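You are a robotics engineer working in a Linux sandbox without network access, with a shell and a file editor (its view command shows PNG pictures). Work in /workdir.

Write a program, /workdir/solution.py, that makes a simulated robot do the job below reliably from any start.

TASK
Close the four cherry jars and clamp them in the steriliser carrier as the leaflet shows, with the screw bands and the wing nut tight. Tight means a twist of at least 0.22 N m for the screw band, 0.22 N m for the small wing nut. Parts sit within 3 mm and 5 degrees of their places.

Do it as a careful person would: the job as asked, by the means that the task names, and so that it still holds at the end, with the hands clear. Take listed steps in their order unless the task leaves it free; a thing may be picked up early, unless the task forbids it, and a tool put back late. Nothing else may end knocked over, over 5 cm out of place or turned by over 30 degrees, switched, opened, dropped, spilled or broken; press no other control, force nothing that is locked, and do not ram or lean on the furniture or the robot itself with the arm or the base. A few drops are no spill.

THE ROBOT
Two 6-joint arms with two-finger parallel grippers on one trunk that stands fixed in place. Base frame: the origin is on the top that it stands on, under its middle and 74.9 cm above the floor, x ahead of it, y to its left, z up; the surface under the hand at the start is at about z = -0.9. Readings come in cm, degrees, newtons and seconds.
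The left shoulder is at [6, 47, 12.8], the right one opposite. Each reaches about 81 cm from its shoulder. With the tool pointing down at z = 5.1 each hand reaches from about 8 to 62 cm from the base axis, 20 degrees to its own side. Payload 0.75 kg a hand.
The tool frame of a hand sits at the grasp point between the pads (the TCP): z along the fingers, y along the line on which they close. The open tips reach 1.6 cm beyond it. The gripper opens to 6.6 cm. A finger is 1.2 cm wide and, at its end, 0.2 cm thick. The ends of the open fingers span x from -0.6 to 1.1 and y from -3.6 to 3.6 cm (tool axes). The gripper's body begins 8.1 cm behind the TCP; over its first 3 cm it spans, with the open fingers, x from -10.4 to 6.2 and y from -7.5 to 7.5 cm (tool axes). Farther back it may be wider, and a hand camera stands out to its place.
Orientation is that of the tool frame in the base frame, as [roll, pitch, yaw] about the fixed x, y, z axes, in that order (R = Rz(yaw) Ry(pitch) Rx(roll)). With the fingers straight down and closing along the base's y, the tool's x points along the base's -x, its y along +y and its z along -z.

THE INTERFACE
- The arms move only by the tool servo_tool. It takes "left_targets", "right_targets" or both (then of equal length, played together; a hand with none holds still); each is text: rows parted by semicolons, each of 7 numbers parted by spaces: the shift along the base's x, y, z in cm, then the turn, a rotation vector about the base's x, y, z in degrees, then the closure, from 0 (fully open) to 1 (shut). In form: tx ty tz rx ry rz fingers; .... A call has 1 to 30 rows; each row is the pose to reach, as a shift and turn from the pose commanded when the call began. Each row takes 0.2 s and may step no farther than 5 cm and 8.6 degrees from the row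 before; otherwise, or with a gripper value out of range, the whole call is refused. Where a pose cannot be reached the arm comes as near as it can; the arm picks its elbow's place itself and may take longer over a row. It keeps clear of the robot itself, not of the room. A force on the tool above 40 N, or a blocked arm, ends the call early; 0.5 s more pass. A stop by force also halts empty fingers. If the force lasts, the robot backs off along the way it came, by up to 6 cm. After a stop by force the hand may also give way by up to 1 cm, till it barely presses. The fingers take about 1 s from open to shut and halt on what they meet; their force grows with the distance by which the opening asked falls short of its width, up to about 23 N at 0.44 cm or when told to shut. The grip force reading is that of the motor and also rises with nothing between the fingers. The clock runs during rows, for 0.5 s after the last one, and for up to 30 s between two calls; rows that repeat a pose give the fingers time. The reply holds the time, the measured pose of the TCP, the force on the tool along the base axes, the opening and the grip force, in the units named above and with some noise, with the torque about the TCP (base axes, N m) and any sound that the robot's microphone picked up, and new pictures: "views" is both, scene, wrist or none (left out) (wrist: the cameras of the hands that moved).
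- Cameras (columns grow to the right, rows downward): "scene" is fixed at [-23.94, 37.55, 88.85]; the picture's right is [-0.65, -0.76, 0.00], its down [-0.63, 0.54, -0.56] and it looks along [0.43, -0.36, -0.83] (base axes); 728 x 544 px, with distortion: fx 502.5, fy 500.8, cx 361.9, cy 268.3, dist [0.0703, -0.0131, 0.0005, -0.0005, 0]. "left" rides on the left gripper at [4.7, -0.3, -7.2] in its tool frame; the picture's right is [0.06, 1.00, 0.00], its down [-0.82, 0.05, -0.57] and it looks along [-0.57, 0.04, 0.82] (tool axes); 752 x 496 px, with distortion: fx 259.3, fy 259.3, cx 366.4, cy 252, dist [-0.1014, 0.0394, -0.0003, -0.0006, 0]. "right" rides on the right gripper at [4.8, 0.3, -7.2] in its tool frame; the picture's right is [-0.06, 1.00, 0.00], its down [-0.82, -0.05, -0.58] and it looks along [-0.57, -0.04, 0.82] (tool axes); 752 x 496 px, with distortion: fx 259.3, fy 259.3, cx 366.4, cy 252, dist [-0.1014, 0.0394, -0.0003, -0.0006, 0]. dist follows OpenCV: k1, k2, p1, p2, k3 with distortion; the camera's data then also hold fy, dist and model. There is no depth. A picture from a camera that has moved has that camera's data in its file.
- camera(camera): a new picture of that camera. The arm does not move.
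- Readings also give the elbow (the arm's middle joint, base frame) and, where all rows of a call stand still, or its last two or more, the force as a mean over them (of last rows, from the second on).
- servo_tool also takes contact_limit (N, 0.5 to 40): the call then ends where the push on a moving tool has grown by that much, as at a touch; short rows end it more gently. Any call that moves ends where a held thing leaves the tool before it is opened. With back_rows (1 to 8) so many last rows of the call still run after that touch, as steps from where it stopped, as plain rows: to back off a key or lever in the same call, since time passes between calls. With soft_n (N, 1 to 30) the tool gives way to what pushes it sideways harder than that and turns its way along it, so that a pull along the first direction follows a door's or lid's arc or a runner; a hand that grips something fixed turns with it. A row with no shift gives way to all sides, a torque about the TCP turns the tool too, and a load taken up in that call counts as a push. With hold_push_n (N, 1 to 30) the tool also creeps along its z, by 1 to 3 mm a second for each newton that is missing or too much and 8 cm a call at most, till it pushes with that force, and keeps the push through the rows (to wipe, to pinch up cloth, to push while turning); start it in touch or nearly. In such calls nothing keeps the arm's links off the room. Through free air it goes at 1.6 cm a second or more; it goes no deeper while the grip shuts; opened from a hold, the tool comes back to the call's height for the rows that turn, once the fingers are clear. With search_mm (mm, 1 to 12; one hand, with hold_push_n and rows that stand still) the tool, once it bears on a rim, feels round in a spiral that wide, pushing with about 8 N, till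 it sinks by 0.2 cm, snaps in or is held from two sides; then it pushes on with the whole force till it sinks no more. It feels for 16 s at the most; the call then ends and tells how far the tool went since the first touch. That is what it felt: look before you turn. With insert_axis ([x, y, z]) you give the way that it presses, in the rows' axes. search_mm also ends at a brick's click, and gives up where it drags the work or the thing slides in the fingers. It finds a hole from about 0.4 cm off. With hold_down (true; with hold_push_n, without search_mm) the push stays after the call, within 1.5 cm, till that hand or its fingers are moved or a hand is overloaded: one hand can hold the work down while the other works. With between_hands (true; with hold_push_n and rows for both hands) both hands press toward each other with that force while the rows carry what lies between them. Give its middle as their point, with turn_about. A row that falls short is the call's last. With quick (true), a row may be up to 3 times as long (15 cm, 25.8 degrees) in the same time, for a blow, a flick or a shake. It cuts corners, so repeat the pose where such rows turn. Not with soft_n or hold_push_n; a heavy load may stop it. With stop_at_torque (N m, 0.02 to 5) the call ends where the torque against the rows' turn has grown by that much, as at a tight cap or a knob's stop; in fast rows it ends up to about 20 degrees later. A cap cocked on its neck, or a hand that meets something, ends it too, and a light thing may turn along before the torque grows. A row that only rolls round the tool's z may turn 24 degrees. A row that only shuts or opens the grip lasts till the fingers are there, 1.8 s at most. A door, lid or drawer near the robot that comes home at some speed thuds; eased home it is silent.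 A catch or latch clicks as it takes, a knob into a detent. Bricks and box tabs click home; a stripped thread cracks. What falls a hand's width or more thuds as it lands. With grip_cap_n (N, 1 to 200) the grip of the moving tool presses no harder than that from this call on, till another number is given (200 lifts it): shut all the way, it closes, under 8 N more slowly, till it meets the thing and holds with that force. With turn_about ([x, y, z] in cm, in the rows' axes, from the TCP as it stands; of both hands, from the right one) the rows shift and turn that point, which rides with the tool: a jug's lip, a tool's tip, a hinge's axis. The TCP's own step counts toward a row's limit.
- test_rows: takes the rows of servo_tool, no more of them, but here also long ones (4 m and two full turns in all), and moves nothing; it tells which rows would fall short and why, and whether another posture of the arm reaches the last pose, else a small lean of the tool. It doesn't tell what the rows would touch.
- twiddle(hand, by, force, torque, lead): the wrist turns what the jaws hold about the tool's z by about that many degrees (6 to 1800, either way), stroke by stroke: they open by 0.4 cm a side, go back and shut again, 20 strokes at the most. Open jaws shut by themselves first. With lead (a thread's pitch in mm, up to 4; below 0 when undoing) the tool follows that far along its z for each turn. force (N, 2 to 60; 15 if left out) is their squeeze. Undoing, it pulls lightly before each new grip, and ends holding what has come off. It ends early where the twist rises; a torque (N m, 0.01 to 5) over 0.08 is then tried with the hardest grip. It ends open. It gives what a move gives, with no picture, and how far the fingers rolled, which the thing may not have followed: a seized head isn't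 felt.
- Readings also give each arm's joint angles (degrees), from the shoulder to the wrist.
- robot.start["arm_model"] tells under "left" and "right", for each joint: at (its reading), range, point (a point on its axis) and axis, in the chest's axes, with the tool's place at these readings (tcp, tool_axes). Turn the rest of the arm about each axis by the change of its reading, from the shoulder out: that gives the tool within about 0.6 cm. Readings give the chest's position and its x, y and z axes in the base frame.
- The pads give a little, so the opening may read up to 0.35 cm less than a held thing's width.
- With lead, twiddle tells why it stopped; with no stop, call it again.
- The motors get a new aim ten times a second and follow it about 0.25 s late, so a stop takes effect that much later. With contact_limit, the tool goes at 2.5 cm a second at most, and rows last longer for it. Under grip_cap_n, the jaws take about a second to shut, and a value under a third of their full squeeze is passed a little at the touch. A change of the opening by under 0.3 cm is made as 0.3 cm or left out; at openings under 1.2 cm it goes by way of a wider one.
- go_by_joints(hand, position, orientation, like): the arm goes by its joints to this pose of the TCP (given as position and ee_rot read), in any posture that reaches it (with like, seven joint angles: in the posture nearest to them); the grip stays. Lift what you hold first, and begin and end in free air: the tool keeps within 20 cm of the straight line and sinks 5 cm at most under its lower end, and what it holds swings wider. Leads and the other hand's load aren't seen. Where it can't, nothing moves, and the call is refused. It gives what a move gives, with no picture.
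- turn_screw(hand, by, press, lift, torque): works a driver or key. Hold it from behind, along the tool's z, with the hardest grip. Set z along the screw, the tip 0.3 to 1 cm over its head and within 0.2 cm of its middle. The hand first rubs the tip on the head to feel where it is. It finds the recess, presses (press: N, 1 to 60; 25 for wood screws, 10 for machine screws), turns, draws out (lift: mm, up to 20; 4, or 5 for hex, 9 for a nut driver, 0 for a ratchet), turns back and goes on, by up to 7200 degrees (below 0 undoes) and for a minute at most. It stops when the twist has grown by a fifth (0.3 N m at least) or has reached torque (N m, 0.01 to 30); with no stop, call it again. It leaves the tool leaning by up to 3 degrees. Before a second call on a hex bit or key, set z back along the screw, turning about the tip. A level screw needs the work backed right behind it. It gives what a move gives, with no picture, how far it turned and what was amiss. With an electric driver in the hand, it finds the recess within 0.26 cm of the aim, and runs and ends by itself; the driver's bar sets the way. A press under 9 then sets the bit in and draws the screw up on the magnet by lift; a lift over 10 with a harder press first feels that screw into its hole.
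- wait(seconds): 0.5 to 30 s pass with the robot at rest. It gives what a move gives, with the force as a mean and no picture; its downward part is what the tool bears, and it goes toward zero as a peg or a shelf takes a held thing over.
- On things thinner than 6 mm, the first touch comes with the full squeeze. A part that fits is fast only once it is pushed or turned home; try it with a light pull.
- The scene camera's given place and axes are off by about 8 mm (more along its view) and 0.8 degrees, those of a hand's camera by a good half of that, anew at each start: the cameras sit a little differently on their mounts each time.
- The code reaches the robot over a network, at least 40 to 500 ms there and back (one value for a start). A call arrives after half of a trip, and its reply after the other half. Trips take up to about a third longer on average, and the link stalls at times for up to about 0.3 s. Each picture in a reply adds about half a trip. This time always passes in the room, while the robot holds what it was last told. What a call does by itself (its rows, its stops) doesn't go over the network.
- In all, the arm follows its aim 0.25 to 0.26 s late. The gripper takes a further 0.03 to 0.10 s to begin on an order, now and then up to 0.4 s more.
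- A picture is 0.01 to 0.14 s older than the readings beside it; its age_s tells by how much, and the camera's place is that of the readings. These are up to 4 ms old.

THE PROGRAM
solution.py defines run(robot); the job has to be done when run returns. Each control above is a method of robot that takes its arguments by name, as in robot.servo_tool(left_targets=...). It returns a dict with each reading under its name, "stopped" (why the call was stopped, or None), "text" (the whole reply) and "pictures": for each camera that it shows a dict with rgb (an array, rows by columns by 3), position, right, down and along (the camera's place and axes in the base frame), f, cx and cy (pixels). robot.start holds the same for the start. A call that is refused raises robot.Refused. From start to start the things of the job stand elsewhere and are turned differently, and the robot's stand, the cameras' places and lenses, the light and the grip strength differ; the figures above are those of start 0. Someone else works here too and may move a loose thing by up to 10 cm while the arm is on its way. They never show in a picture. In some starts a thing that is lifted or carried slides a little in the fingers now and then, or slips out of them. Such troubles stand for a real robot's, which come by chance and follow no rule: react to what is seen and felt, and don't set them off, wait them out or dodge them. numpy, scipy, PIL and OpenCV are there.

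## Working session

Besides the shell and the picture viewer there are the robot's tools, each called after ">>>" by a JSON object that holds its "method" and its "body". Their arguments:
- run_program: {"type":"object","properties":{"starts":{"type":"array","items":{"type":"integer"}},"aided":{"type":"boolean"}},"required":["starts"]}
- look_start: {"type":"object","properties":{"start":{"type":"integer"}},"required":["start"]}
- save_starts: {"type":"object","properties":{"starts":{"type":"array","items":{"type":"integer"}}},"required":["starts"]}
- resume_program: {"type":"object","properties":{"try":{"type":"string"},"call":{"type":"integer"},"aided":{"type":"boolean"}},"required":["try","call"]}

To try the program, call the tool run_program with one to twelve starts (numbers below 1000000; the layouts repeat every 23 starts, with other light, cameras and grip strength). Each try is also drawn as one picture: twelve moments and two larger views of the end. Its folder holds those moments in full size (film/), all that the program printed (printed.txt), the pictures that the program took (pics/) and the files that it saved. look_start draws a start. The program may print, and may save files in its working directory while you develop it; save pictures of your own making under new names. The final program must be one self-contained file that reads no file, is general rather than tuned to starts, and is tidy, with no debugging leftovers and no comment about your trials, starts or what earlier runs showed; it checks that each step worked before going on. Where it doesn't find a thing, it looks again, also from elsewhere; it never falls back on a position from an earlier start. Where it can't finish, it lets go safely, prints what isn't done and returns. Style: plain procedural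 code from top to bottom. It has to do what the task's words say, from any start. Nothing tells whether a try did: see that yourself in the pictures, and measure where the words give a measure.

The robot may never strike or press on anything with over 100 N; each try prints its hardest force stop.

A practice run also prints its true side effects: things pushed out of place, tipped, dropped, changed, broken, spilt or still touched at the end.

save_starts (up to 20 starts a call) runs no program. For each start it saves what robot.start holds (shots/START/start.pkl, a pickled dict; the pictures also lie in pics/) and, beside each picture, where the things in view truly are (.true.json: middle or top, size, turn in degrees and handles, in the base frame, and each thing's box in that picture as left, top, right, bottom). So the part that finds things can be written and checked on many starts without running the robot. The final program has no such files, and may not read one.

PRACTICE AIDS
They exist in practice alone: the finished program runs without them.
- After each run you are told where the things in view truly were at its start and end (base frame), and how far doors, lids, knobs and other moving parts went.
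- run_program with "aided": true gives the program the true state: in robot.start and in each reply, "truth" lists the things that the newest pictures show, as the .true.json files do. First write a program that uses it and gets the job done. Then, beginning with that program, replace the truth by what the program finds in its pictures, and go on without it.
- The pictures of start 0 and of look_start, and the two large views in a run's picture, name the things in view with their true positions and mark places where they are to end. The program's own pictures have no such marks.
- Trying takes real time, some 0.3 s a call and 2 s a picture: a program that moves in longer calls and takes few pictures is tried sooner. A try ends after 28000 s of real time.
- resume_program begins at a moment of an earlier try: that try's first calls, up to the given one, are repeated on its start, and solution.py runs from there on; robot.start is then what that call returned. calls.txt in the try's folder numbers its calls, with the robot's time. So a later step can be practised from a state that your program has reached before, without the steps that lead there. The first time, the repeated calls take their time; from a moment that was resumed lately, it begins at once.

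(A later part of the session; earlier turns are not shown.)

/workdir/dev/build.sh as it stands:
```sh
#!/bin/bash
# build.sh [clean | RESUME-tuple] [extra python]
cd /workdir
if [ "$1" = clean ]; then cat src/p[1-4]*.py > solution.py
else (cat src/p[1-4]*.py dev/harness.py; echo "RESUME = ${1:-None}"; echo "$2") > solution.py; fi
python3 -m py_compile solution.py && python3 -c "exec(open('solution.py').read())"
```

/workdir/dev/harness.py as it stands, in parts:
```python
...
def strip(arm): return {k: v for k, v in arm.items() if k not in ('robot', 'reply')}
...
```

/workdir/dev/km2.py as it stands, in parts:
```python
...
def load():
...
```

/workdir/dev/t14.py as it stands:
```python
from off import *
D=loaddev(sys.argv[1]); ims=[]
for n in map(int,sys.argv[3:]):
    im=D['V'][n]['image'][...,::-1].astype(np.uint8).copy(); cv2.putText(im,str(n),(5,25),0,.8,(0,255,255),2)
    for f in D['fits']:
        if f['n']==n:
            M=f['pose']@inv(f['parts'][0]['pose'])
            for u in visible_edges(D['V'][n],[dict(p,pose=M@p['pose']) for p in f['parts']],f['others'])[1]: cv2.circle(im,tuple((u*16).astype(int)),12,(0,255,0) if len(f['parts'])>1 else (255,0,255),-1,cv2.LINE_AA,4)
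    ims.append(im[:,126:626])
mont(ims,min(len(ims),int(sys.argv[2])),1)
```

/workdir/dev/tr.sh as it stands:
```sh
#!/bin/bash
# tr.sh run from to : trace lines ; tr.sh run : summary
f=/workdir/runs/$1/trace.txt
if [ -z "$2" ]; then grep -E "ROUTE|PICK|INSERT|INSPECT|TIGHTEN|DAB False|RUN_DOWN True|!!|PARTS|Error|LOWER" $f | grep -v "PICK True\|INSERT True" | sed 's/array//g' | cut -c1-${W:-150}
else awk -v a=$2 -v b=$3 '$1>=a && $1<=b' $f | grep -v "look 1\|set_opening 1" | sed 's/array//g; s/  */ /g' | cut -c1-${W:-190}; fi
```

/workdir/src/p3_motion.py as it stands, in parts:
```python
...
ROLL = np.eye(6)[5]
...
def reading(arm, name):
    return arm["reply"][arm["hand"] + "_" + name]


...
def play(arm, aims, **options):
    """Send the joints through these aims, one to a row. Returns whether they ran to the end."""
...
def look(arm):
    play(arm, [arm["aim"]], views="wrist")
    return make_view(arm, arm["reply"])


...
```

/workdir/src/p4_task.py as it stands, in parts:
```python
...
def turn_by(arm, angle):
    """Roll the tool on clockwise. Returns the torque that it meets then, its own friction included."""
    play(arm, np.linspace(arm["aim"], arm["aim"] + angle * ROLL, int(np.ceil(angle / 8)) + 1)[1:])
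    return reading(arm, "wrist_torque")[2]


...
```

```bash
cd /workdir; dev/tr.sh 023_start6; grep "fit.*inspect nut" runs/023_start6/trace.txt | sed 's/  */ /g' | cut -c1-170;  grep -E "tighten|run_down" runs/023_start6/trace.txt | tail -42 | sed 's/  */ /g; s/screw_home>//' | cut -c1-170
```

```text
885 t0 ROUTE nut [33.6 21.8] merit 1.76 cpu 0.2 left to [29.57  6.98] lean 0 [0.21 0.64 0.48 0.11 0.15 0.33]
904 t1378 LOWER 0.09
914 t1398 INSPECT nut (([-0.  , -0.06, 12.26]), ([-0.  , -0.06,  0.06,  0.24,  0.07, -1.51]))
928 t1423 INSPECT nut (([-0.01, -0.05, 12.21]), ([-0.  ,  0.  , -0.06,  0.14, -0.01, -0.  ]))
946 t1452 INSPECT nut (([-0.  , -0.05, 12.15]), ([ 0.  ,  0.  , -0.05,  0.13,  0.26,  0.2 ]))
959 t1475 INSPECT nut (([-0.  , -0.05, 12.1 ]), ([ 0.  ,  0.  , -0.06,  0.03,  0.12,  0.37]))
975 t1501 INSPECT nut (([-0.  , -0.05, 12.02]), ([-0.  , -0.  , -0.08,  0.03,  0.06,  0.06]))
992 t1528 INSPECT nut (([-0.01, -0.04, 11.98]), ([-0.  ,  0.01, -0.04,  0.13,  0.19,  0.26]))
1010 t1557 INSPECT nut (([-0.  , -0.05, 11.89]), ([ 0.01, -0.01, -0.09,  0.07,  0.13, -0.28]))
1022 t1579 INSPECT nut (([-0.01, -0.05, 11.85]), ([-0.01,  0.01, -0.05, -0.01, -0.04,  0.18]))
1036 t1604 INSPECT nut (([-0.  , -0.05, 11.79]), ([ 0.01,  0.  , -0.06, -0.13, -0.03,  0.38]))
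1054 t1631 INSPECT nut (([ 0.01, -0.06, 11.7 ]), ([ 0.01, -0.01, -0.09, -0.07, -0.04, -0.41]))
1073 t1659 INSPECT nut (([-0.  , -0.04, 11.65]), ([-0.02,  0.02, -0.05, -0.11,  0.1 ,  0.59]))
1093 t1689 INSPECT nut (([ 0.01, -0.04, 11.61]), ([ 0.01,  0.01, -0.04, -0.08, -0.27,  0.04]))
1103 t1700 RUN_DOWN True
1110 t1708 INSPECT nut (([-0.07, -0.06, 11.6 ]), ([-0.08, -0.03, -0.01, -0.31, -0.01, -0.13]))
1118 t1717 TIGHTEN 0.31
1126 t1726 INSPECT nut (([-0.07, -0.06, 11.53]), ([ 0.  ,  0.01, -0.07,  0.01, -0.2 ,  4.08]))
914 t1398 fit screw_home>inspect nut [29.57 7. 11.8 ] yaw 9 d [ 0.05 -0.01 0.06 -0.05 0.24 -1.51] share 0.88 TRUE [29.7, 6.9] 12.1 yaw 8.0 tilt 0
928 t1423 fit screw_home>inspect nut [29.58 6.98 11.75] yaw 9 d [-0. -0. -0.06 0.03 0.14 -0. ] share 0.96 TRUE [29.7, 6.9] 12.0 yaw -171.0 tilt 0
946 t1452 fit screw_home>inspect nut [29.57 6.99 11.71] yaw 10 d [-0. 0. -0.05 -0.24 0.16 0.2 ] share 0.86 TRUE [29.7, 6.9] 12.0 yaw 10.0 tilt 0
959 t1475 fit screw_home>inspect nut [29.57 7. 11.65] yaw 11 d [-0. 0. -0.06 -0.11 0.04 0.37] share 0.92 TRUE [29.7, 6.9] 11.9 yaw -170.0 tilt 0
975 t1501 fit screw_home>inspect nut [29.57 7. 11.57] yaw 11 d [ 0. -0. -0.08 -0.06 0.04 0.06] share 0.92 TRUE [29.7, 6.9] 11.9 yaw 11.0 tilt 0
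992 t1528 fit screw_home>inspect nut [29.56 6.99 11.54] yaw 12 d [-0.01 -0. -0.04 -0.18 0.15 0.26] share 0.94 TRUE [29.7, 6.9] 11.8 yaw -168.0 tilt 0
1010 t1557 fit screw_home>inspect nut [29.58 7. 11.44] yaw 13 d [ 0.01 0. -0.09 -0.13 0.08 -0.28] share 0.91 TRUE [29.7, 6.9] 11.7 yaw 13.0 tilt 0
1022 t1579 fit screw_home>inspect nut [29.55 7. 11.4 ] yaw 14 d [-0.01 -0.01 -0.05 0.04 -0.02 0.18] share 0.88 TRUE [29.7, 6.9] 11.7 yaw -166.0 tilt 0
1036 t1604 fit screw_home>inspect nut [29.55 7. 11.35] yaw 15 d [-0. 0.01 -0.06 0.01 -0.14 0.38] share 0.90 TRUE [29.7, 6.9] 11.6 yaw 14.0 tilt 0
1054 t1631 fit screw_home>inspect nut [29.59 7.03 11.25] yaw 15 d [ 0.02 0.01 -0.09 0.03 -0.07 -0.41] share 0.82 TRUE [29.7, 6.9] 11.6 yaw -165.0 tilt 0
1073 t1659 fit screw_home>inspect nut [29.56 7.03 11.25] yaw 16 d [-0.02 -0.02 -0.05 -0.11 -0.1 0.59] share 0.89 TRUE [29.7, 6.9] 11.5 yaw 16.0 tilt 0
1093 t1689 fit screw_home>inspect nut [29.53 7.02 11.16] yaw 17 d [-0.01 0.01 -0.04 0.26 -0.11 0.04] share 0.86 TRUE [29.7, 6.9] 11.4 yaw -163.0 tilt 0
1110 t1708 fit screw_home>inspect nut [29.61 6.99 11.11] yaw -40 d [ 0.02 -0.08 -0.01 -0.02 -0.31 -0.13] share 0.75 TRUE [29.7, 6.9] 11.4 yaw 164.0 tilt 0
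1126 t1726 fit screw_home>inspect nut [29.59 7. 11.1 ] yaw -42 d [-0.01 0. -0.07 0.19 -0.01 4.08] share 0.74 TRUE [29.7, 7.0] 11.4 yaw 159.0 tilt 0
984 t1511 . l run_down 1 [29.62 6.95 13.66] tl [-0.2 0.5] q5 -68.9 F [1.9, -2.6, 13.4] Tz 0.06 w 1.68 33.3 
985 t1517 . l run_down>turn_by 23 [29.44 6.92 13.57] tl [-0.2 0.4] q5 110.4 F [1.3, -5.2, 14.2] Tz 0.1 w 1.68 33.2 
999 t1536 . l run_down 1 [29.62 6.96 14.01] tl [-0.4 -0.3] q5 -70.0 F [2.3, -1.7, 12.4] Tz -0.04 w 1.68 33.9 
1000 t1542 . l run_down>turn_by 23 [29.45 6.92 13.92] tl [-0.8 0.9] q5 109.1 F [-0.6, 1.5, 9.6] Tz 0.11 w 1.7 33.0 
1014 t1562 . l run_down 1 [29.68 7.01 13.66] tl [ 0.5 -0.2] q5 -71.2 F [1.7, -4.5, 11.4] Tz -0.11 w 1.68 33.5 
1015 t1567 . l run_down>turn_by 23 [29.37 6.92 13.57] tl [ 0.1 -0.3] q5 108.2 F [0.5, -2.2, 10.1] Tz 0.12 w 1.68 32.6 
1027 t1585 . l run_down 1 [29.61 7. 13.83] tl [-0.5 -0.2] q5 -71.5 F [2.3, -4.7, 12.6] Tz -0.03 w 1.68 33.0 
1028 t1591 . l run_down>turn_by 23 [29.47 6.93 13.76] tl [-0.8 0.6] q5 107.6 F [-0.1, -2.5, 8.5] Tz 0.1 w 1.68 32.9 
1040 t1608 . l run_down 1 [29.67 7.01 13.73] tl [0.4 0.1] q5 -72.6 F [0.8, -2.3, 8.6] Tz -0.05 w 1.68 32.6 
1041 t1610 . l run_down>turn_by 4 [29.67 6.97 13.71] tl [ 0.4 -0. ] q5 -47.4 F [2.7, -4.2, 12.1] Tz 0.08 w 1.68 32.9 
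1042 t1611 . l run_down>turn_by 4 [29.63 6.89 13.71] tl [ 0.4 -0.2] q5 -21.9 F [0.7, -4.1, 9.5] Tz 0.07 w 1.68 33.3 
1043 t1613 . l run_down>turn_by 4 [29.58 6.84 13.7 ] tl [ 0.3 -0.2] q5 3.7 F [0.2, -2.7, 7.1] Tz 0.1 w 1.68 32.9 
1044 t1614 . l run_down>turn_by 4 [29.52 6.83 13.69] tl [ 0.1 -0.2] q5 29.7 F [-0.7, -2.0, 7.9] Tz 0.07 w 1.68 32.4 
1045 t1616 . l run_down>turn_by 4 [29.46 6.84 13.69] tl [-0. 0.] q5 55.6 F [0.0, -3.8, 8.2] Tz 0.08 w 1.68 32.7 
1046 t1618 . l run_down>turn_by 4 [29.41 6.88 13.68] tl [-0.2 0.2] q5 81.4 F [0.5, -2.2, 9.3] Tz 0.07 w 1.68 33.2 
1047 t1619 . l run_down>turn_by 4 [29.38 6.94 13.67] tl [-0.2 0.4] q5 107.0 F [-1.5, -1.0, 8.6] Tz 0.09 w 1.68 32.5 
1059 t1636 . l run_down 1 [29.61 6.98 13.45] tl [-0.8 -0.2] q5 -72.6 F [3.9, -7.3, 13.5] Tz 0.06 w 1.68 33.1 
1060 t1638 . l run_down>turn_by 4 [29.61 6.96 13.42] tl [-0.8 -0.3] q5 -47.4 F [1.3, -4.5, 9.9] Tz 0.06 w 1.68 33.3 
1061 t1640 . l run_down>turn_by 4 [29.6 6.94 13.41] tl [-1. -0.2] q5 -21.7 F [1.8, -5.9, 10.3] Tz 0.08 w 1.68 32.7 
1062 t1641 . l run_down>turn_by 4 [29.56 6.94 13.41] tl [-0.9 -0.2] q5 4.0 F [-1.4, -1.0, 11.3] Tz 0.09 w 1.7 32.9 
1063 t1643 . l run_down>turn_by 4 [29.54 6.93 13.4 ] tl [-1. -0.2] q5 29.7 F [1.0, -3.7, 9.3] Tz 0.09 w 1.7 32.9 
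1064 t1644 . l run_down>turn_by 4 [29.51 6.94 13.38] tl [-1.1 -0.2] q5 55.6 F [1.5, -6.9, 13.5] Tz 0.05 w 1.7 33.4 
1065 t1646 . l run_down>turn_by 4 [29.49 6.95 13.38] tl [-1.1 -0.1] q5 81.2 F [-1.4, -1.1, 8.1] Tz 0.08 w 1.68 32.4 
1066 t1647 . l run_down>turn_by 4 [29.48 6.97 13.36] tl [-1.1 0.1] q5 106.8 F [0.4, -3.4, 11.8] Tz 0.12 w 1.68 33.2 
1076 t1662 . l run_down 1 [29.57 7. 13.74] tl [-1. 0.3] q5 -73.3 F [-3.2, 3.7, 10.3] Tz -0.01 w 1.68 33.5 
1077 t1664 . l run_down>turn_by 4 [29.57 6.98 13.72] tl [-0.9 0.3] q5 -47.8 F [2.0, -4.0, 12.1] Tz 0.05 w 1.68 33.0 
1078 t1666 . l run_down>turn_by 4 [29.59 6.95 13.7 ] tl [-1. 0.3] q5 -22.1 F [-1.6, 2.3, 10.1] Tz 0.1 w 1.68 33.6 
1079 t1667 . l run_down>turn_by 4 [29.58 6.94 13.69] tl [-1.1 0.3] q5 3.4 F [-0.1, -2.1, 9.4] Tz 0.09 w 1.68 32.8 
1080 t1669 . l run_down>turn_by 4 [29.57 6.93 13.67] tl [-1.3 0.5] q5 29.5 F [-2.6, 3.0, 9.7] Tz 0.14 w 1.7 33.2 
1081 t1670 . l run_down>turn_by 4 [29.55 6.93 13.66] tl [-1.3 0.6] q5 55.3 F [-2.5, 1.0, 11.3] Tz 0.11 w 1.7 33.5 
1082 t1672 . l run_down>turn_by 4 [29.53 6.95 13.67] tl [-1.3 0.9] q5 80.5 F [-3.4, 3.3, 8.8] Tz 0.09 w 1.7 33.2 
1083 t1673 . l run_down>turn_by 4 [29.52 6.96 13.66] tl [-1.3 1. ] q5 105.9 F [0.1, 0.4, 9.9] Tz 0.13 w 1.7 32.6 
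1098 t1694 . l run_down 1 [29.63 6.99 13.5 ] tl [0. 0.3] q5 -74.8 F [2.6, -2.4, 13.7] Tz -0.05 w 1.68 32.9 
1099 t1696 . l run_down>turn_by 4 [29.62 6.95 13.45] tl [-0. 0.1] q5 -49.6 F [-1.1, 0.4, 8.6] Tz 0.16 w 1.68 33.1 
1100 t1697 . l run_down>turn_by 4 [29.54 6.96 13.36] tl [-0.4 0.2] q5 -23.9 F [-1.6, -0.2, 6.4] Tz 0.25 w 1.57 33.0 
1101 t1698 . l run_down>turn_by 1 [29.53 6.96 13.35] tl [-0.4 0.2] q5 -22.0 F [-1.6, 1.1, 9.7] Tz 0.28 w 1.57 33.0 
1102 t1699 . l run_down>turn_by 1 [29.53 6.96 13.35] tl [-0.4 0.2] q5 -19.9 F [0.3, -2.1, 7.7] Tz 0.25 w 1.57 32.9 
1103 t1700 . l run_down>turn_by 1 [29.53 6.96 13.35] tl [-0.4 0.2] q5 -18.0 F [1.2, -1.4, 7.3] Tz 0.28 w 1.57 32.5 
1115 t1714 . l tighten 1 [29.75 6.76 13.5 ] tl [-0.2 0.2] q5 -17.8 F [0.1, -0.8, 9.8] Tz 0.1 w 1.58 33.6 
1116 t1715 . l tighten 1 [29.74 6.75 13.5 ] tl [-0.3 0.2] q5 -16.2 F [-1.6, 0.0, 10.8] Tz 0.36 w 1.58 32.7 
1117 t1716 . l tighten 1 [29.73 6.74 13.5 ] tl [-0.2 0.2] q5 -13.8 F [0.9, -3.7, 13.1] Tz 0.36 w 1.58 32.8 
1118 t1717 . l tighten 1 [29.73 6.73 13.48] tl [-0.4 0.5] q5 -11.5 F [-3.1, 1.9, 11.2] Tz 0.38 w 1.58 33.6 
```

```bash
cd /workdir; tail -2 runs/023_start6/calls.txt | cut -c1-200; cat dev/x4.py | head -50; python3 - <<'EOF'
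import pickle
D=pickle.load(open('/workdir/runs/023_start6/dev.pkl','rb'))
v=D['views'][1126]
print([t for t in v['truth'] if 'nut' in t['name']])
EOF
cd dev; python3 t14.py 023_start6 2 1093 1110
```

```text
1132 1732.6 s servo_tool
1133 1735.6 s servo_tool
def get_bearings(cell):
    DEV['cell'] = cell; arm = cell['arms'][0]; park(cell, cell['arms'][1]); out = []
    for rel in (0, 30, 60, 90, 120, 150, 165, -30, -60, -90, -120, -150):
        travel(cell, arm, tool_pose(SHOULDER['right'] + direction(45) * 24 + Z * 3, 45 - rel))
        for lean in (-16, -8, 0, 8, 16, 24, 32):
            line = ''
            for r in (13, 14, 15, 16, 17, 18, 20):
                pose = frame((*(SHOULDER['right'] + direction(45) * r)[:2], -0.6), Z * (45 - rel)) @ grip_of('band', lean, 0, 0.25)
                row = [*difference(forward('right', joints_for(arm, pose) - SAG), forward('right', arm['aim'] - SAG)), 0]
                t = ' '.join(v for k, v in arm['robot'].test_rows(right_targets=rows_text([row])).items() if 'short' in k)
                out.append((rel, lean, r, pose, t))
    pickle.dump(out, open('self.pkl', 'wb'))
    raise RuntimeError('x')
[{'name': 'small wing nut', 'centre': [29.7, 7.0, 12.3], 'size': [5.4, 1.8, 1.8], 'yaw': 159.0, 'tilt': 0, 'foot_top_z': [11.4, 13.2]}]
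```

View /workdir/v/a.png

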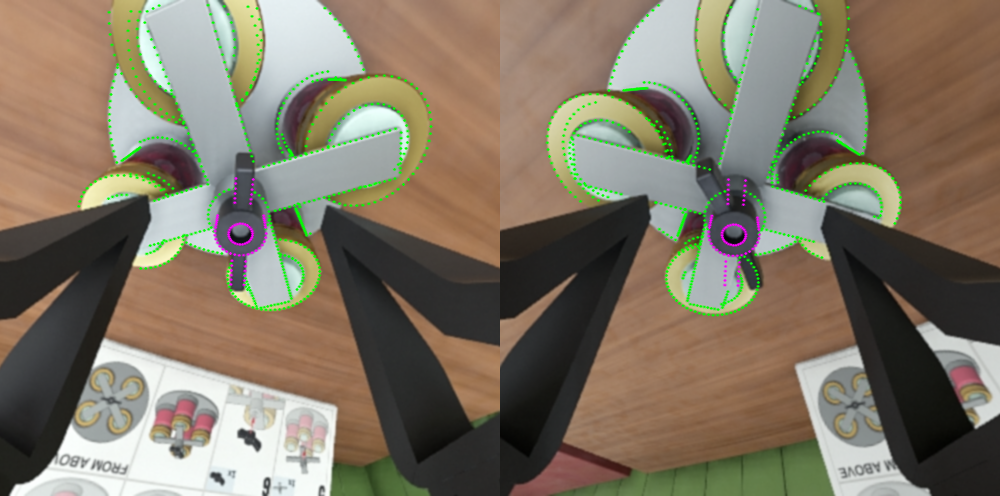

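```bash
cd /workdir; cat > dev/x5.py <<'EOF'
def fit_all(cell, kind):
    arm = cell['arms'][1]
    def rep(tag):
        t = reading(arm, 'wrist_torque')[2]; w = reading(arm, 'grip_width'); v = look(arm)
        print(tag, 'q5 %.1f Tz %.2f w %.2f' % (arm['joints'][5], t, w), [(x['name'][-5:], x['yaw']) for x in v['truth'] if any(k in x['name'] for k in ('nut', 'carrier', 'cross'))])
    turn_by(arm, 12); rep('a')
    for i in range(26):
        turn_by(arm, 4); rep('a')
        if reading(arm, 'wrist_torque')[2] > 0.55: break
    raise RuntimeError('x')
EOF
dev/build.sh '("023_start6",1098)' "$(cat dev/x5.py)"
```

```text
(no output)
```

>>> {"method": "resume_program", "body": {"try": "023_start6", "call": 1098, "aided": true}}

```text
start 6: the program ran to its end; ended at 1750 s after 53 calls; force stops 0; side effects: none; picture: runs/024_start6/film.png
truly, at the start (base frame, cm): small cherry jar middle [8.2, 7.9, 3.5], turned 7.0 degrees; glass stopper middle [8.4, -24.7, 0.9], turned 72.0 degrees; small cherry jar middle [23.8, 41.7, 3.5], turned -26.0 degrees; glass stopper middle [38.8, -30.7, 0.9], turned 35.0 degrees; small cherry jar middle [30.9, 29.5, 3.5], turned -175.0 degrees; glass stopper middle [44.7, -3.0, 0.9], turned -90.0 degrees; small cherry jar middle [9.1, 22.2, 3.5], turned -107.0 degrees; glass stopper middle [2.1, -14.2, 0.9], turned -12.0 degrees; hold-down cross middle [39.2, 44.4, 1.0], turned -22.0 degrees; screw band middle [48.2, -18.7, 0.7], turned 63.0 degrees; screw band middle [20.2, -24.6, 0.7], turned -15.0 degrees; screw band middle [26.5, -14.5, 0.7], turned 71.0 degrees; screw band middle [47.5, 9.0, 0.7], turned -44.0 degrees; small wing nut middle [33.9, 21.7, 0.8], turned 23.0 degrees; steriliser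 carrier middle [29.7, 6.9, 6.2], turned -96.0 degrees; leaflet middle [70.3, 15.3, 13.2], turned -99.0 degrees
truly, at the end (base frame, cm): small cherry jar middle [34.3, 10.8, 4.3], turned -61.0 degrees; glass stopper middle [25.0, 3.2, 8.3], turned 25.0 degrees; small cherry jar middle [25.0, 3.2, 4.3], turned -134.0 degrees; glass stopper middle [33.4, 2.2, 8.3], turned 48.0 degrees; small cherry jar middle [25.8, 11.6, 4.3], turned 127.0 degrees; glass stopper middle [25.8, 11.6, 8.3], turned -148.0 degrees; small cherry jar middle [33.5, 2.3, 4.3], turned -80.0 degrees; glass stopper middle [34.3, 10.7, 8.3], turned -37.0 degrees; hold-down cross middle [29.7, 7.0, 10.3], turned -142.0 degrees; screw band middle [33.5, 2.3, 7.8], turned -96.0 degrees; screw band middle [25.0, 3.2, 7.8], turned 110.0 degrees; screw band middle [25.8, 11.6, 7.8], turned -126.0 degrees; screw band middle [34.3, 10.8, 7.8], turned 124.0 degrees; small wing nut middle [29.7, 7.0, 12.3], turned 127.0 degrees; steriliser carrier middle [29.7, 7.0, 6.2], turned -96.0 degrees
a q5 -63.3 Tz 0.15 w 1.68 [('cross', -143.0), ('g nut', -175.0), ('rrier', -96.0)]
a q5 -59.2 Tz 0.18 w 1.68 [('cross', -143.0), ('g nut', -178.0), ('rrier', -96.0)]
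a q5 -55.3 Tz 0.19 w 1.68 [('cross', -143.0), ('g nut', 178.0), ('rrier', -96.0)]
a q5 -51.1 Tz 0.20 w 1.68 [('cross', -143.0), ('g nut', 177.0), ('rrier', -96.0)]
a q5 -47.1 Tz 0.17 w 1.66 [('cross', -143.0), ('g nut', 177.0), ('rrier', -96.0)]
a q5 -43.1 Tz 0.09 w 1.63 [('cross', -143.0), ('g nut', 177.0), ('rrier', -96.0)]
a q5 -38.9 Tz 0.00 w 1.62 [('cross', -143.0), ('g nut', 177.0), ('rrier', -96.0)]
a q5 -34.8 Tz 0.07 w 1.58 [('cross', -143.0), ('g nut', 177.0), ('rrier', -96.0)]
a q5 -31.1 Tz 0.22 w 1.57 [('cross', -143.0), ('g nut', 175.0), ('rrier', -96.0)]
a q5 -27.3 Tz 0.27 w 1.57 [('cross', -142.0), ('g nut', 172.0), ('rrier', -96.0)]
a q5 -23.1 Tz 0.27 w 1.57 [('cross', -142.0), ('g nut', 168.0), ('rrier', -96.0)]
a q5 -19.6 Tz 0.27 w 1.57 [('cross', -142.0), ('g nut', 165.0), ('rrier', -96.0)]
a q5 -15.1 Tz 0.35 w 1.57 [('cross', -142.0), ('g nut', 162.0), ('rrier', -96.0)]
a q5 -11.3 Tz 0.36 w 1.58 [('cross', -142.0), ('g nut', 159.0), ('rrier', -96.0)]
a q5 -7.6 Tz 0.39 w 1.58 [('cross', -142.0), ('g nut', 156.0), ('rrier', -96.0)]
a q5 -3.3 Tz 0.45 w 1.58 [('cross', -142.0), ('g nut', 152.0), ('rrier', -96.0)]
a q5 0.4 Tz 0.48 w 1.58 [('cross', -142.0), ('g nut', 148.0), ('rrier', -96.0)]
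a q5 4.2 Tz 0.55 w 1.58 [('cross', -142.0), ('g nut', 145.0), ('rrier', -96.0)]
a q5 8.6 Tz 0.61 w 1.58 [('cross', -142.0), ('g nut', 141.0), ('rrier', -96.0)]
a q5 12.4 Tz 0.65 w 1.58 [('cross', -142.0), ('g nut', 138.0), ('rrier', -96.0)]
a q5 16.4 Tz 0.73 w 1.60 [('cross', -142.0), ('g nut', 134.0), ('rrier', -96.0)]
a q5 20.3 Tz 0.72 w 1.62 [('cross', -142.0), ('g nut', 131.0), ('rrier', -96.0)]
a q5 24.0 Tz 0.80 w 1.62 [('cross', -142.0), ('g nut', 127.0), ('rrier', -96.0)]
Not done: x
```

```bash
cd /workdir; cat > dev/x5.py <<'EOF'
def fit_all(cell, kind):
    arm = cell['arms'][1]; out = []
    turn_by(arm, 12)
    for i in range(20): turn_by(arm, 4)
    for rep in range(8):
        for s in (-1, 1):
            for i in range(6):
                play(arm, [arm['aim'] + s * 0.8 * ROLL]); out.append((s, i, arm['joints'][5], reading(arm, 'wrist_torque')[2], arm['aim'][5]))
    out = np.array(out)
    print(out[:12]); print(out[12:].reshape(7, 12, 5).mean(0).round(3).tolist())
    raise RuntimeError('x')
EOF
dev/build.sh '("023_start6",1098)' "$(cat dev/x5.py)"
```

```text
(no output)
```

>>> {"method": "resume_program", "body": {"try": "023_start6", "call": 1098, "aided": true}}

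```text
start 6: the program ran to its end; ended at 1815 s after 124 calls; force stops 0; side effects: none; picture: runs/025_start6/film.png
truly, at the start (base frame, cm): small cherry jar middle [8.2, 7.9, 3.5], turned 7.0 degrees; glass stopper middle [8.4, -24.7, 0.9], turned 72.0 degrees; small cherry jar middle [23.8, 41.7, 3.5], turned -26.0 degrees; glass stopper middle [38.8, -30.7, 0.9], turned 35.0 degrees; small cherry jar middle [30.9, 29.5, 3.5], turned -175.0 degrees; glass stopper middle [44.7, -3.0, 0.9], turned -90.0 degrees; small cherry jar middle [9.1, 22.2, 3.5], turned -107.0 degrees; glass stopper middle [2.1, -14.2, 0.9], turned -12.0 degrees; hold-down cross middle [39.2, 44.4, 1.0], turned -22.0 degrees; screw band middle [48.2, -18.7, 0.7], turned 63.0 degrees; screw band middle [20.2, -24.6, 0.7], turned -15.0 degrees; screw band middle [26.5, -14.5, 0.7], turned 71.0 degrees; screw band middle [47.5, 9.0, 0.7], turned -44.0 degrees; small wing nut middle [33.9, 21.7, 0.8], turned 23.0 degrees; steriliser carrier middle [29.7, 6.9, 6.2], turned -96.0 degrees; leaflet middle [70.3, 15.3, 13.2], turned -99.0 degrees
truly, at the end (base frame, cm): small cherry jar middle [34.3, 10.8, 4.3], turned -61.0 degrees; glass stopper middle [25.0, 3.2, 8.3], turned 25.0 degrees; small cherry jar middle [25.0, 3.2, 4.3], turned -134.0 degrees; glass stopper middle [33.4, 2.2, 8.3], turned 48.0 degrees; small cherry jar middle [25.9, 11.6, 4.3], turned 127.0 degrees; glass stopper middle [25.8, 11.6, 8.3], turned -148.0 degrees; small cherry jar middle [33.5, 2.2, 4.3], turned -81.0 degrees; glass stopper middle [34.3, 10.7, 8.3], turned -37.0 degrees; hold-down cross middle [29.7, 6.9, 10.3], turned -143.0 degrees; screw band middle [33.5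, 2.2, 7.8], turned -96.0 degrees; screw band middle [25.0, 3.2, 7.8], turned 110.0 degrees; screw band middle [25.9, 11.6, 7.8], turned -126.0 degrees; screw band middle [34.3, 10.8, 7.8], turned 124.0 degrees; small wing nut middle [29.7, 7.0, 12.3], turned 131.0 degrees; steriliser carrier middle [29.7, 6.9, 6.2], turned -96.0 degrees
[[-1.    0.   16.14  0.29 16.41]
 [-1.    1.   15.99  0.18 15.61]
 [-1.    2.   14.99  0.02 14.81]
 [-1.    3.   14.59  0.   14.01]
 [-1.    4.   13.76 -0.06 13.21]
 [-1.    5.   13.04 -0.1  12.41]
 [ 1.    0.   12.97  0.18 13.21]
 [ 1.    1.   13.17  0.32 14.01]
 [ 1.    2.   13.87  0.39 14.81]
 [ 1.    3.   14.53  0.43 15.61]
 [ 1.    4.   15.46  0.49 16.41]
 [ 1.    5.   16.27  0.56 17.21]]
[[-1.0, 0.0, 16.488, 0.161, 16.413], [-1.0, 1.0, 16.192, -0.036, 15.613], [-1.0, 2.0, 15.593, -0.096, 14.813], [-1.0, 3.0, 14.816, -0.139, 14.013], [-1.0, 4.0, 14.088, -0.143, 13.213], [-1.0, 5.0, 13.31, -0.171, 12.413], [1.0, 0.0, 13.192, 0.059, 13.213], [1.0, 1.0, 13.501, 0.26, 14.013], [1.0, 2.0, 14.244, 0.3, 14.813], [1.0, 3.0, 15.034, 0.343, 15.613], [1.0, 4.0, 15.699, 0.373, 16.413], [1.0, 5.0, 16.317, 0.431, 17.213]]
Not done: x
```

```bash
cd /workdir; cat > dev/tt.py <<'EOF'
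import sys,re
for run in sys.argv[1:]:
    rows=[]
    for l in open(f'/workdir/runs/{run}/trace.txt'):
        m=re.search(r'\. (.) \S*tighten \d+ \[(.*?)\].*q5 (\S+) F \[(.*?)\] Tz (\S+) w (\S+) (\S+)',l)
        if m: rows.append((float(m[2].split()[2]),float(m[3]),float(m[4].split(',')[2]),float(m[5]),float(m[6]),float(m[7])))
        if 'TIGHTEN' in l and rows:
            print(run,l.strip(),'grip %.0f dz %.2f dq %.0f Fz %.0f w %.2f>%.2f'%(rows[0][5],rows[-1][0]-rows[0][0],rows[-1][1]-rows[0][1],rows[-1][2],rows[0][4],rows[-1][4]),' '.join('%d'%(100*r[3]) for r in rows)); rows=[]
EOF
python3 dev/tt.py 022_start6; dev/tr.sh 022_start6 378 437 | grep -v tighten | cut -c1-150
```

```text
022_start6 431 t702 TIGHTEN 0.31 grip 33 dz -0.01 dq 19 Fz 13 w 5.63>5.63 3 17 24 26 34 28 28 37 38
022_start6 577 t905 TIGHTEN 0.30 grip 33 dz -0.31 dq 27 Fz 16 w 5.70>5.63 0 24 24 6 28 35 26 28 35 35 41 37
022_start6 722 t1110 TIGHTEN 0.29 grip 33 dz -0.44 dq 25 Fz 13 w 5.73>5.66 3 30 37 28 32 38 28 30 28 20 12
022_start6 744 t1135 TIGHTEN 0.31 grip 32 dz -0.15 dq 21 Fz 15 w 5.70>5.62 -7 14 34 22 18 26 27 35 38 34
022_start6 859 t1306 TIGHTEN 0.32 grip 33 dz -0.08 dq 11 Fz 12 w 5.71>5.71 2 30 35 37 39 44
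378 t640 . r screw_home>settle 2 [25.01 2.98 9.15] tl [-0. -0.4] q5 -25.8 F [-1.4, -5.4, -0.4] Tz 0.09 w 6.59 0.0 
379 t641 . r screw_home>settle 2 [24.82 3.09 9.16] tl [-0.1 -0.2] q5 -25.8 F [-0.7, 0.0, -2.7] Tz 0.01 w 6.59 0.1 
380 t642 . r screw_home>settle 2 [24.85 3.08 9.16] tl [-0.2 -0.2] q5 -25.9 F [1.5, 4.0, -1.5] Tz -0.03 w 6.59 0.1 
381 t643 . r screw_home>set_opening 2 [24.91 2.95 9.24] tl [-0.2 -0.5] q5 -25.9 F [-2.7, -6.8, 0.1] Tz 0.01 w 5.66 33.2 
383 t645 . r screw_home>run_down 1 [24.94 2.98 9.16] tl [ 0. -0.5] q5 -25.9 F [0.8, 3.5, 7.8] Tz 0.01 w 5.66 32.4 
384 t646 . r screw_home>run_down>turn_by 2 [24.95 2.99 9.14] tl [ 0.2 -0.5] q5 -10.3 F [1.8, 7.9, 9.4] Tz 0.09 w 5.66 32.8 
385 t648 . r screw_home>run_down>turn_by 2 [24.85 2.94 9.11] tl [ 0.3 -0.7] q5 5.3 F [-0.1, 1.8, 6.1] Tz 0.08 w 5.65 31.7 
386 t649 . r screw_home>run_down>turn_by 2 [24.76 2.93 9.11] tl [ 0.2 -1.1] q5 21.1 F [-1.2, -0.9, 3.0] Tz 0.13 w 5.65 31.6 
387 t650 . r screw_home>run_down>turn_by 2 [24.66 2.98 9.13] tl [ 0.2 -1.4] q5 36.8 F [0.3, 3.5, 4.5] Tz 0.13 w 5.65 32.6 
388 t651 . r screw_home>run_down>turn_by 2 [24.59 3.1 9.14] tl [ 0.3 -1.5] q5 52.6 F [-0.9, 1.6, 2.2] Tz 0.12 w 5.65 32.3 
389 t652 . r screw_home>run_down>turn_by 2 [24.56 3.17 9.11] tl [ 0.2 -1.5] q5 68.1 F [0.4, 4.8, 2.3] Tz 0.11 w 5.65 32.1 
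390 t653 . r screw_home>run_down>turn_by 2 [24.58 3.23 9.07] tl [ 0.3 -1.6] q5 83.8 F [-2.1, -1.6, -0.1] Tz 0.1 w 5.65 32.9 
390 t653 RUN_DOWN False
391 t654 . r screw_home>let_go 1 [24.52 3.3 9.91] tl [ 0.6 -2.2] q5 84.3 F [-2.9, -7.2, -4.8] Tz 0.09 w 5.65 31.7 
392 t656 . r screw_home>let_go>set_opening 2 [24.58 3.24 10.88] tl [ 1. -3.1] q5 84.3 F [-4.4, -10.0, -1.7] Tz 0.05 w 6.59 0.1 
394 t658 . r screw_home>settle 2 [25.11 3.07 9.81] tl [ 0.5 -1.4] q5 84.3 F [5.0, 11.9, 1.3] Tz 0.01 w 6.59 0.0 
395 t659 . r screw_home>settle 2 [24.79 2.97 9.35] tl [ 0.1 -0.1] q5 83.9 F [4.0, 11.1, 1.1] Tz -0.03 w 6.59 0.1 
396 t662 . r screw_home 15 [24.66 2.89 9.83] tl [-0.7 -0.4] q5 -25.7 F [-2.3, -5.0, -1.8] Tz -0.05 w 6.59 0.1 
397 t664 . r screw_home>settle 2 [24.99 3.24 9.83] tl [0.2 0.6] q5 -25.9 F [1.3, 2.4, 2.2] Tz -0.08 w 6.59 0.1 
398 t665 . r screw_home>settle 2 [24.82 2.86 8.87] tl [-0.2 -0.5] q5 -26.0 F [-1.3, -2.6, 0.8] Tz -0.04 w 6.59 0.0 
399 t666 . r screw_home>settle 3 [24.98 3.06 9.45] tl [-0.1 0. ] q5 -25.9 F [-3.0, -6.2, -2.4] Tz 0.05 w 6.59 0.1 
400 t667 fit screw_home>inspect>find_assembly carrier [29.5 6.96 -0.29] yaw 85 d [ 0.02 -0.02 0. 0.07 -0.09 -0.13] share 0.62 TRUE [29.7, 6.9] -0.1 ya
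400 t667 fit screw_home>inspect band [24.94 2.99 6.88] yaw 95 d [ 0.06 0.03 -0.03 -0.22 0.23 0. ] share 0.94 TRUE [25.1, 3.1] 7.0 yaw 150.0 tilt 0
400 t667 INSPECT band (([-4.37, 4.16, 7.18]), ([ 0.03, -0.05, -0.03, 0.21, 0.24, 0. ]))
401 t669 . r screw_home>set_opening 2 [25.01 3.09 9.45] tl [-0.3 0.2] q5 -26.1 F [-0.7, 0.9, 3.2] Tz -0.04 w 5.68 32.4 
403 t671 . r screw_home>run_down 1 [25.03 3.1 9.43] tl [-0.4 0.2] q5 -26.4 F [0.6, 1.3, 17.3] Tz -0.07 w 5.68 33.0 
404 t672 . r screw_home>run_down>turn_by 2 [25.03 3.14 9.4 ] tl [-0.3 0.4] q5 -11.6 F [-0.1, 1.9, 14.2] Tz 0.32 w 5.68 33.5 
405 t673 . r screw_home>run_down>turn_by 1 [25.02 3.16 9.39] tl [-0.2 0.4] q5 -9.3 F [0.4, 2.5, 12.3] Tz 0.34 w 5.68 32.7 
406 t674 . r screw_home>run_down>turn_by 1 [25.03 3.18 9.4 ] tl [-0.2 0.5] q5 -7.8 F [1.7, 5.5, 15.4] Tz 0.35 w 5.68 32.9 
407 t675 . r screw_home>run_down>turn_by 1 [25.02 3.19 9.4 ] tl [-0. 0.5] q5 -5.2 F [0.1, 1.6, 13.1] Tz 0.22 w 5.68 33.3 
407 t675 RUN_DOWN True
408 t676 . r screw_home>let_go 1 [25.02 3.18 9.41] tl [-0.1 0.5] q5 -5.1 F [-1.4, -2.7, 6.0] Tz -0.03 w 5.68 33.0 
409 t678 . r screw_home>let_go>set_opening 2 [25.09 3.2 9.42] tl [0.1 0.6] q5 -5.1 F [-1.5, -0.9, -0.3] Tz -0.07 w 6.59 0.2 
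411 t680 . r screw_home>settle 2 [24.98 2.93 9.43] tl [-0.2 -0.2] q5 -5.1 F [-2.8, -7.1, -0.5] Tz -0.04 w 6.59 0.0 
412 t681 . r screw_home 4 [24.98 3.07 9.42] tl [-0.1 0.2] q5 -25.9 F [1.0, 3.8, 0.4] Tz -0.02 w 6.59 0.1 
413 t682 fit screw_home>inspect>find_assembly carrier [29.48 6.97 -0.19] yaw 85 d [-0.02 0.01 0.11 -0.15 0.15 0.21] share 0.67 TRUE [29.7, 6.9] -0.1 y
413 t682 fit screw_home>inspect band [24.97 3.09 6.87] yaw 95 d [ 0.01 0.09 -0.15 0.05 -0.22 0.01] share 0.90 TRUE [25.2, 3.2] 7.0 yaw 130.0 tilt 0
413 t682 INSPECT band (([-4.29, 4.16, 7.04]), ([ 0.09, 0. , -0.15, -0.21, -0.07, 0.01]))
414 t684 . r screw_home>settle 2 [24.98 3.08 8.72] tl [-0.4 -0.4] q5 -26.1 F [-4.1, -9.6, -2.1] Tz -0.08 w 6.59 0.0 
415 t685 . r screw_home>settle 3 [24.98 3.46 9.55] tl [ 0.2 -0. ] q5 -26.1 F [-1.7, -4.0, -1.6] Tz 0.02 w 6.59 0.0 
416 t686 . r screw_home>settle 2 [24.89 3.47 8.98] tl [-0.3 0.3] q5 -25.8 F [4.3, 8.8, 1.1] Tz 0.06 w 6.59 0.0 
417 t687 . r screw_home>settle 2 [25.05 3.37 9.16] tl [0.3 0.3] q5 -25.8 F [4.5, 11.2, 0.2] Tz -0.03 w 6.59 0.0 
418 t688 . r screw_home>settle 2 [24.75 3.05 8.74] tl [-0.5 -0.6] q5 -26.1 F [1.1, 2.4, -1.4] Tz -0.03 w 6.59 0.0 
419 t690 . r screw_home>settle 2 [24.83 3.09 8.93] tl [-0.3 -0.5] q5 -26.1 F [-1.6, -4.5, -3.4] Tz 0.0 w 6.59 0.1 
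420 t691 . r screw_home>settle 2 [25. 3.27 8.94] tl [0.3 0.1] q5 -25.9 F [-1.3, -3.1, -1.0] Tz 0.03 w 6.59 0.0 
421 t692 . r screw_home>set_opening 2 [25. 3.27 8.95] tl [0.3 0.1] q5 -25.9 F [-1.8, -4.4, -0.5] Tz 0.01 w 5.63 32.3 
431 t702 TIGHTEN 0.31
432 t703 . r screw_home>let_go 1 [24.86 3.17 8.94] tl [ 0.6 -0.4] q5 -6.2 F [2.4, 4.6, 1.1] Tz 0.04 w 5.63 32.9 
433 t704 . r screw_home>let_go>set_opening 2 [24.87 3.28 8.88] tl [ 0.8 -0.3] q5 -6.0 F [3.1, 6.1, 0.4] Tz 0.01 w 6.59 0.0 
435 t706 . r screw_home>settle 2 [24.96 3.06 9.32] tl [ 0.4 -0.1] q5 -6.3 F [2.8, 6.9, -0.8] Tz -0.06 w 6.59 0.0 
436 t708 . r screw_home>rise 4 [24.95 3.15 12.56] tl [ 0.3 -0.2] q5 -6.4 F [-1.7, -1.5, -4.0] Tz -0.02 w 6.59 0.0 
437 t709 fit screw_home>inspect>find_assembly carrier [29.53 7. -0.22] yaw 85 d [ 0.05 0.03 0.08 -0.07 0.02 -0.11] share 0.72 TRUE [29.7, 6.9] -0.1 ya
437 t709 fit screw_home>inspect band [24.82 3.03 6.92] yaw 75 d [-0.17 -0.09 0.1 0.02 -0.06 0.01] share 0.92 TRUE [25.0, 3.1] 7.0 yaw 110.0 tilt 0
437 t709 INSPECT band (([-4.39, 4.32, 7.13]), ([-0.11, 0.16, 0.1 , -0.06, -0.03, 0.01]))
437 t709 ROUTE band [47.2 9.2] merit 2.89 cpu 3.2 left to [34.14 10.82] lean 0 [0.2 0.7 0.51 0.06 0.21 0.25]
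```

```bash
cd /workdir; cat > dev/js.py <<'EOF'
import sys,re
for run in sys.argv[1:]:
    rows=[]
    for l in open(f'/workdir/runs/{run}/trace.txt'):
        m=re.match(r'(\d+) t\d+ +\. (.) (\S*) (\d+) \[(.*?)\] tl \[(.*?)\] q5 (\S+) F \[(.*?)\] Tz (\S+) w (\S+) (\S+)',l)
        if m: rows.append((int(m[1]),m[2],m[3],[float(x) for x in m[5].split()],[float(x) for x in m[6].split()],float(m[7]),[float(x) for x in m[8].split(',')]))
    for i,r in enumerate(rows):
        if r[2].endswith('let_go') and i+1<len(rows):
            j=i-1
            while 'run_down' in rows[j][2] or 'tighten' in rows[j][2] or 'lower' in rows[j][2]: j-=1
            if j<i-1: print(r[0],r[1],rows[i-1][2][-8:],'dz %.2f %.2f'%(r[3][2]-rows[i-1][3][2],rows[i+1][3][2]-r[3][2]),'Fz %.0f |'%rows[j][6][2],*['%.0f'%x[6][2] for x in rows[j+1:i]][-9:],'| %.0f'%r[6][2],'tl',rows[j+1][4],rows[i-1][4])
EOF
python3 dev/js.py 022_start6 023_start6
```

```text
94 l rt>lower dz 0.03 -0.01 Fz 0 | 1 2 6 | -4 tl [-0.3, -0.2] [-0.3, -0.2]
127 l rt>lower dz 0.01 0.10 Fz 0 | -1 4 7 8 | -1 tl [-0.1, -1.5] [-0.0, -2.3]
158 l rt>lower dz 0.02 0.00 Fz -1 | 1 0 10 11 | -1 tl [1.3, -0.7] [1.8, -1.3]
185 l rt>lower dz 0.02 0.04 Fz 0 | 0 1 4 10 10 | -1 tl [-8.9, -13.3] [-8.5, -14.3]
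210 r rt>lower dz 0.00 0.03 Fz 4 | 4 14 | -0 tl [-0.3, -0.6] [-0.3, -0.6]
237 r rt>lower dz 0.04 -0.17 Fz 9 | 7 10 | 2 tl [0.8, 7.4] [1.2, 7.7]
265 l rt>lower dz 0.02 0.01 Fz 9 | 14 | 4 tl [2.4, -13.6] [2.4, -13.6]
286 l rt>lower dz 0.06 0.07 Fz 10 | 12 11 | 2 tl [7.7, -15.4] [7.9, -15.4]
313 r rt>lower dz 0.02 0.15 Fz 2 | 6 7 12 | -5 tl [0.7, 1.5] [0.8, 1.7]
327 r >turn_by dz 0.01 0.00 Fz -1 | 11 8 | 0 tl [-0.1, 0.0] [0.2, -0.1]
341 r >turn_by dz 0.03 0.31 Fz 0 | 11 8 | -0 tl [0.5, -0.1] [0.8, -0.8]
356 r >turn_by dz 0.44 0.87 Fz -0 | 11 4 | -5 tl [-0.0, -0.0] [0.4, -1.3]
370 r >turn_by dz 0.04 0.34 Fz 6 | 12 8 | 1 tl [-0.1, 0.1] [0.2, -0.9]
391 r >turn_by dz 0.84 0.97 Fz -1 | 8 9 6 3 4 2 2 -0 | -5 tl [0.0, -0.5] [0.3, -1.6]
408 r >turn_by dz 0.01 0.01 Fz 3 | 17 14 12 15 13 | 6 tl [-0.4, 0.2] [-0.0, 0.5]
432 r >tighten dz 0.02 -0.06 Fz -1 | 8 7 10 10 12 12 12 16 13 | 1 tl [0.3, 0.1] [0.5, -0.4]
458 l rt>lower dz 0.03 0.00 Fz 1 | 5 8 | -3 tl [0.7, -0.5] [0.8, -0.5]
475 l >turn_by dz 0.02 0.18 Fz 0 | 14 11 | -0 tl [-0.0, -0.3] [-1.1, 0.4]
489 l >turn_by dz 0.00 -0.01 Fz 1 | 11 8 | -0 tl [0.5, 0.1] [0.0, 0.3]
502 l >turn_by dz 0.03 0.02 Fz 0 | 13 7 | -0 tl [-0.1, -0.2] [-0.6, 0.4]
518 l >turn_by dz 0.01 0.00 Fz 3 | 14 8 | 1 tl [1.0, -0.2] [0.9, 0.1]
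537 l >turn_by dz 0.14 0.42 Fz -0 | 8 8 9 9 9 7 8 7 | 1 tl [0.2, 0.6] [-1.2, 1.6]
555 l >turn_by dz 0.08 0.24 Fz 0 | 12 8 8 9 8 | 1 tl [0.5, -0.0] [0.2, -0.1]
578 l >tighten dz 0.03 -0.01 Fz 0 | 9 11 13 13 14 14 16 14 16 | 0 tl [-0.1, -0.1] [-0.7, 0.5]
609 r rt>lower dz 0.02 -0.62 Fz 8 | 4 14 | 4 tl [0.7, 0.6] [1.2, 1.2]
625 r >turn_by dz 0.53 0.98 Fz -0 | 5 3 | -6 tl [-0.2, -0.1] [-0.0, -1.8]
640 r >turn_by dz 0.05 0.35 Fz -1 | 9 6 | 0 tl [0.1, -0.2] [-0.0, -1.4]
654 r >turn_by dz 0.11 -0.01 Fz -0 | 8 7 | 1 tl [-0.8, -0.5] [-0.4, -0.7]
670 r >turn_by dz 0.23 0.46 Fz 1 | 12 10 | -1 tl [0.2, -0.2] [0.3, -1.0]
684 r >turn_by dz 0.10 0.56 Fz -0 | 9 7 | -0 tl [-0.2, 0.1] [-0.2, -1.0]
704 r >turn_by dz 0.01 0.00 Fz 6 | 15 7 14 8 8 | 1 tl [0.1, 0.3] [0.4, 0.1]
723 r >tighten dz 0.01 -0.08 Fz 2 | 12 8 13 14 12 12 12 11 13 | 2 tl [-0.4, 0.1] [0.1, 0.1]
745 r >tighten dz 0.02 -0.21 Fz 0 | 11 11 15 9 12 12 11 12 15 | 3 tl [-0.5, 0.2] [-0.1, 0.2]
772 l rt>lower dz 0.02 0.00 Fz 5 | 7 11 8 9 | -3 tl [10.2, -22.6] [10.1, -21.4]
785 l >turn_by dz 0.01 0.03 Fz -1 | 12 8 | 0 tl [0.2, -0.2] [-0.3, 0.2]
800 l >turn_by dz 0.02 0.03 Fz 0 | 11 9 | 0 tl [0.2, -0.2] [-0.3, -0.1]
814 l >turn_by dz 0.00 0.00 Fz 2 | 11 10 | 1 tl [0.1, -0.2] [-0.3, -0.2]
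828 l >turn_by dz 0.02 0.01 Fz -1 | 14 12 | 0 tl [0.0, 0.1] [-0.5, 0.3]
843 l >turn_by dz 0.01 -0.01 Fz -1 | 14 6 6 6 7 | -1 tl [-0.4, 0.8] [-0.6, 1.1]
860 l >tighten dz 0.01 -0.01 Fz 0 | 10 11 11 12 12 12 | -1 tl [0.0, 0.6] [-0.2, 0.4]
881 l rt>lower dz 0.01 0.04 Fz -0 | 0 1 5 10 | -1 tl [-0.7, 0.7] [-0.7, 0.9]
1003 l wn>lower dz 0.02 0.00 Fz 3 | 9 13 | 2 tl [-0.0, -0.1] [0.1, -0.1]
907 l >turn_by dz 0.02 0.07 Fz 8 | 13 11 8 | -5 tl [1.0, -0.5] [0.4, -0.2]
921 l >turn_by dz 0.01 -0.18 Fz 0 | 14 16 | 4 tl [-0.1, -0.5] [-0.4, -0.0]
939 l >turn_by dz 0.02 -0.12 Fz 3 | 18 13 | 0 tl [0.0, -0.2] [-0.8, 0.6]
953 l >turn_by dz 0.02 0.15 Fz 1 | 13 11 | -1 tl [0.3, -0.3] [-0.8, 0.3]
966 l >turn_by dz 0.01 0.31 Fz -0 | 10 8 | 0 tl [-0.3, -0.2] [-1.1, 0.6]
986 l >turn_by dz 0.01 -0.19 Fz -0 | 13 14 | 5 tl [-0.2, 0.5] [-0.2, 0.4]
1001 l >turn_by dz 0.02 0.29 Fz 1 | 12 10 | 0 tl [-0.4, -0.3] [-0.8, 0.9]
1016 l >turn_by dz 0.02 0.01 Fz 0 | 11 10 | 4 tl [0.5, -0.2] [0.1, -0.3]
1029 l >turn_by dz 0.02 0.11 Fz 0 | 13 8 | -0 tl [-0.5, -0.2] [-0.8, 0.6]
1048 l >turn_by dz 0.02 0.11 Fz 0 | 9 12 10 7 8 8 9 9 | -1 tl [0.4, 0.1] [-0.2, 0.4]
1067 l >turn_by dz 0.02 0.00 Fz 1 | 14 10 10 11 9 14 8 12 | 1 tl [-0.8, -0.2] [-1.1, 0.1]
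1084 l >turn_by dz 0.02 0.19 Fz 0 | 10 12 10 9 10 11 9 10 | 0 tl [-1.0, 0.3] [-1.3, 1.0]
1104 l >turn_by dz 0.02 0.13 Fz -0 | 14 9 6 10 8 7 | 0 tl [0.0, 0.3] [-0.4, 0.2]
1119 l >tighten dz 0.02 0.00 Fz 0 | 10 11 13 11 | -7 tl [-0.2, 0.2] [-0.4, 0.5]
```

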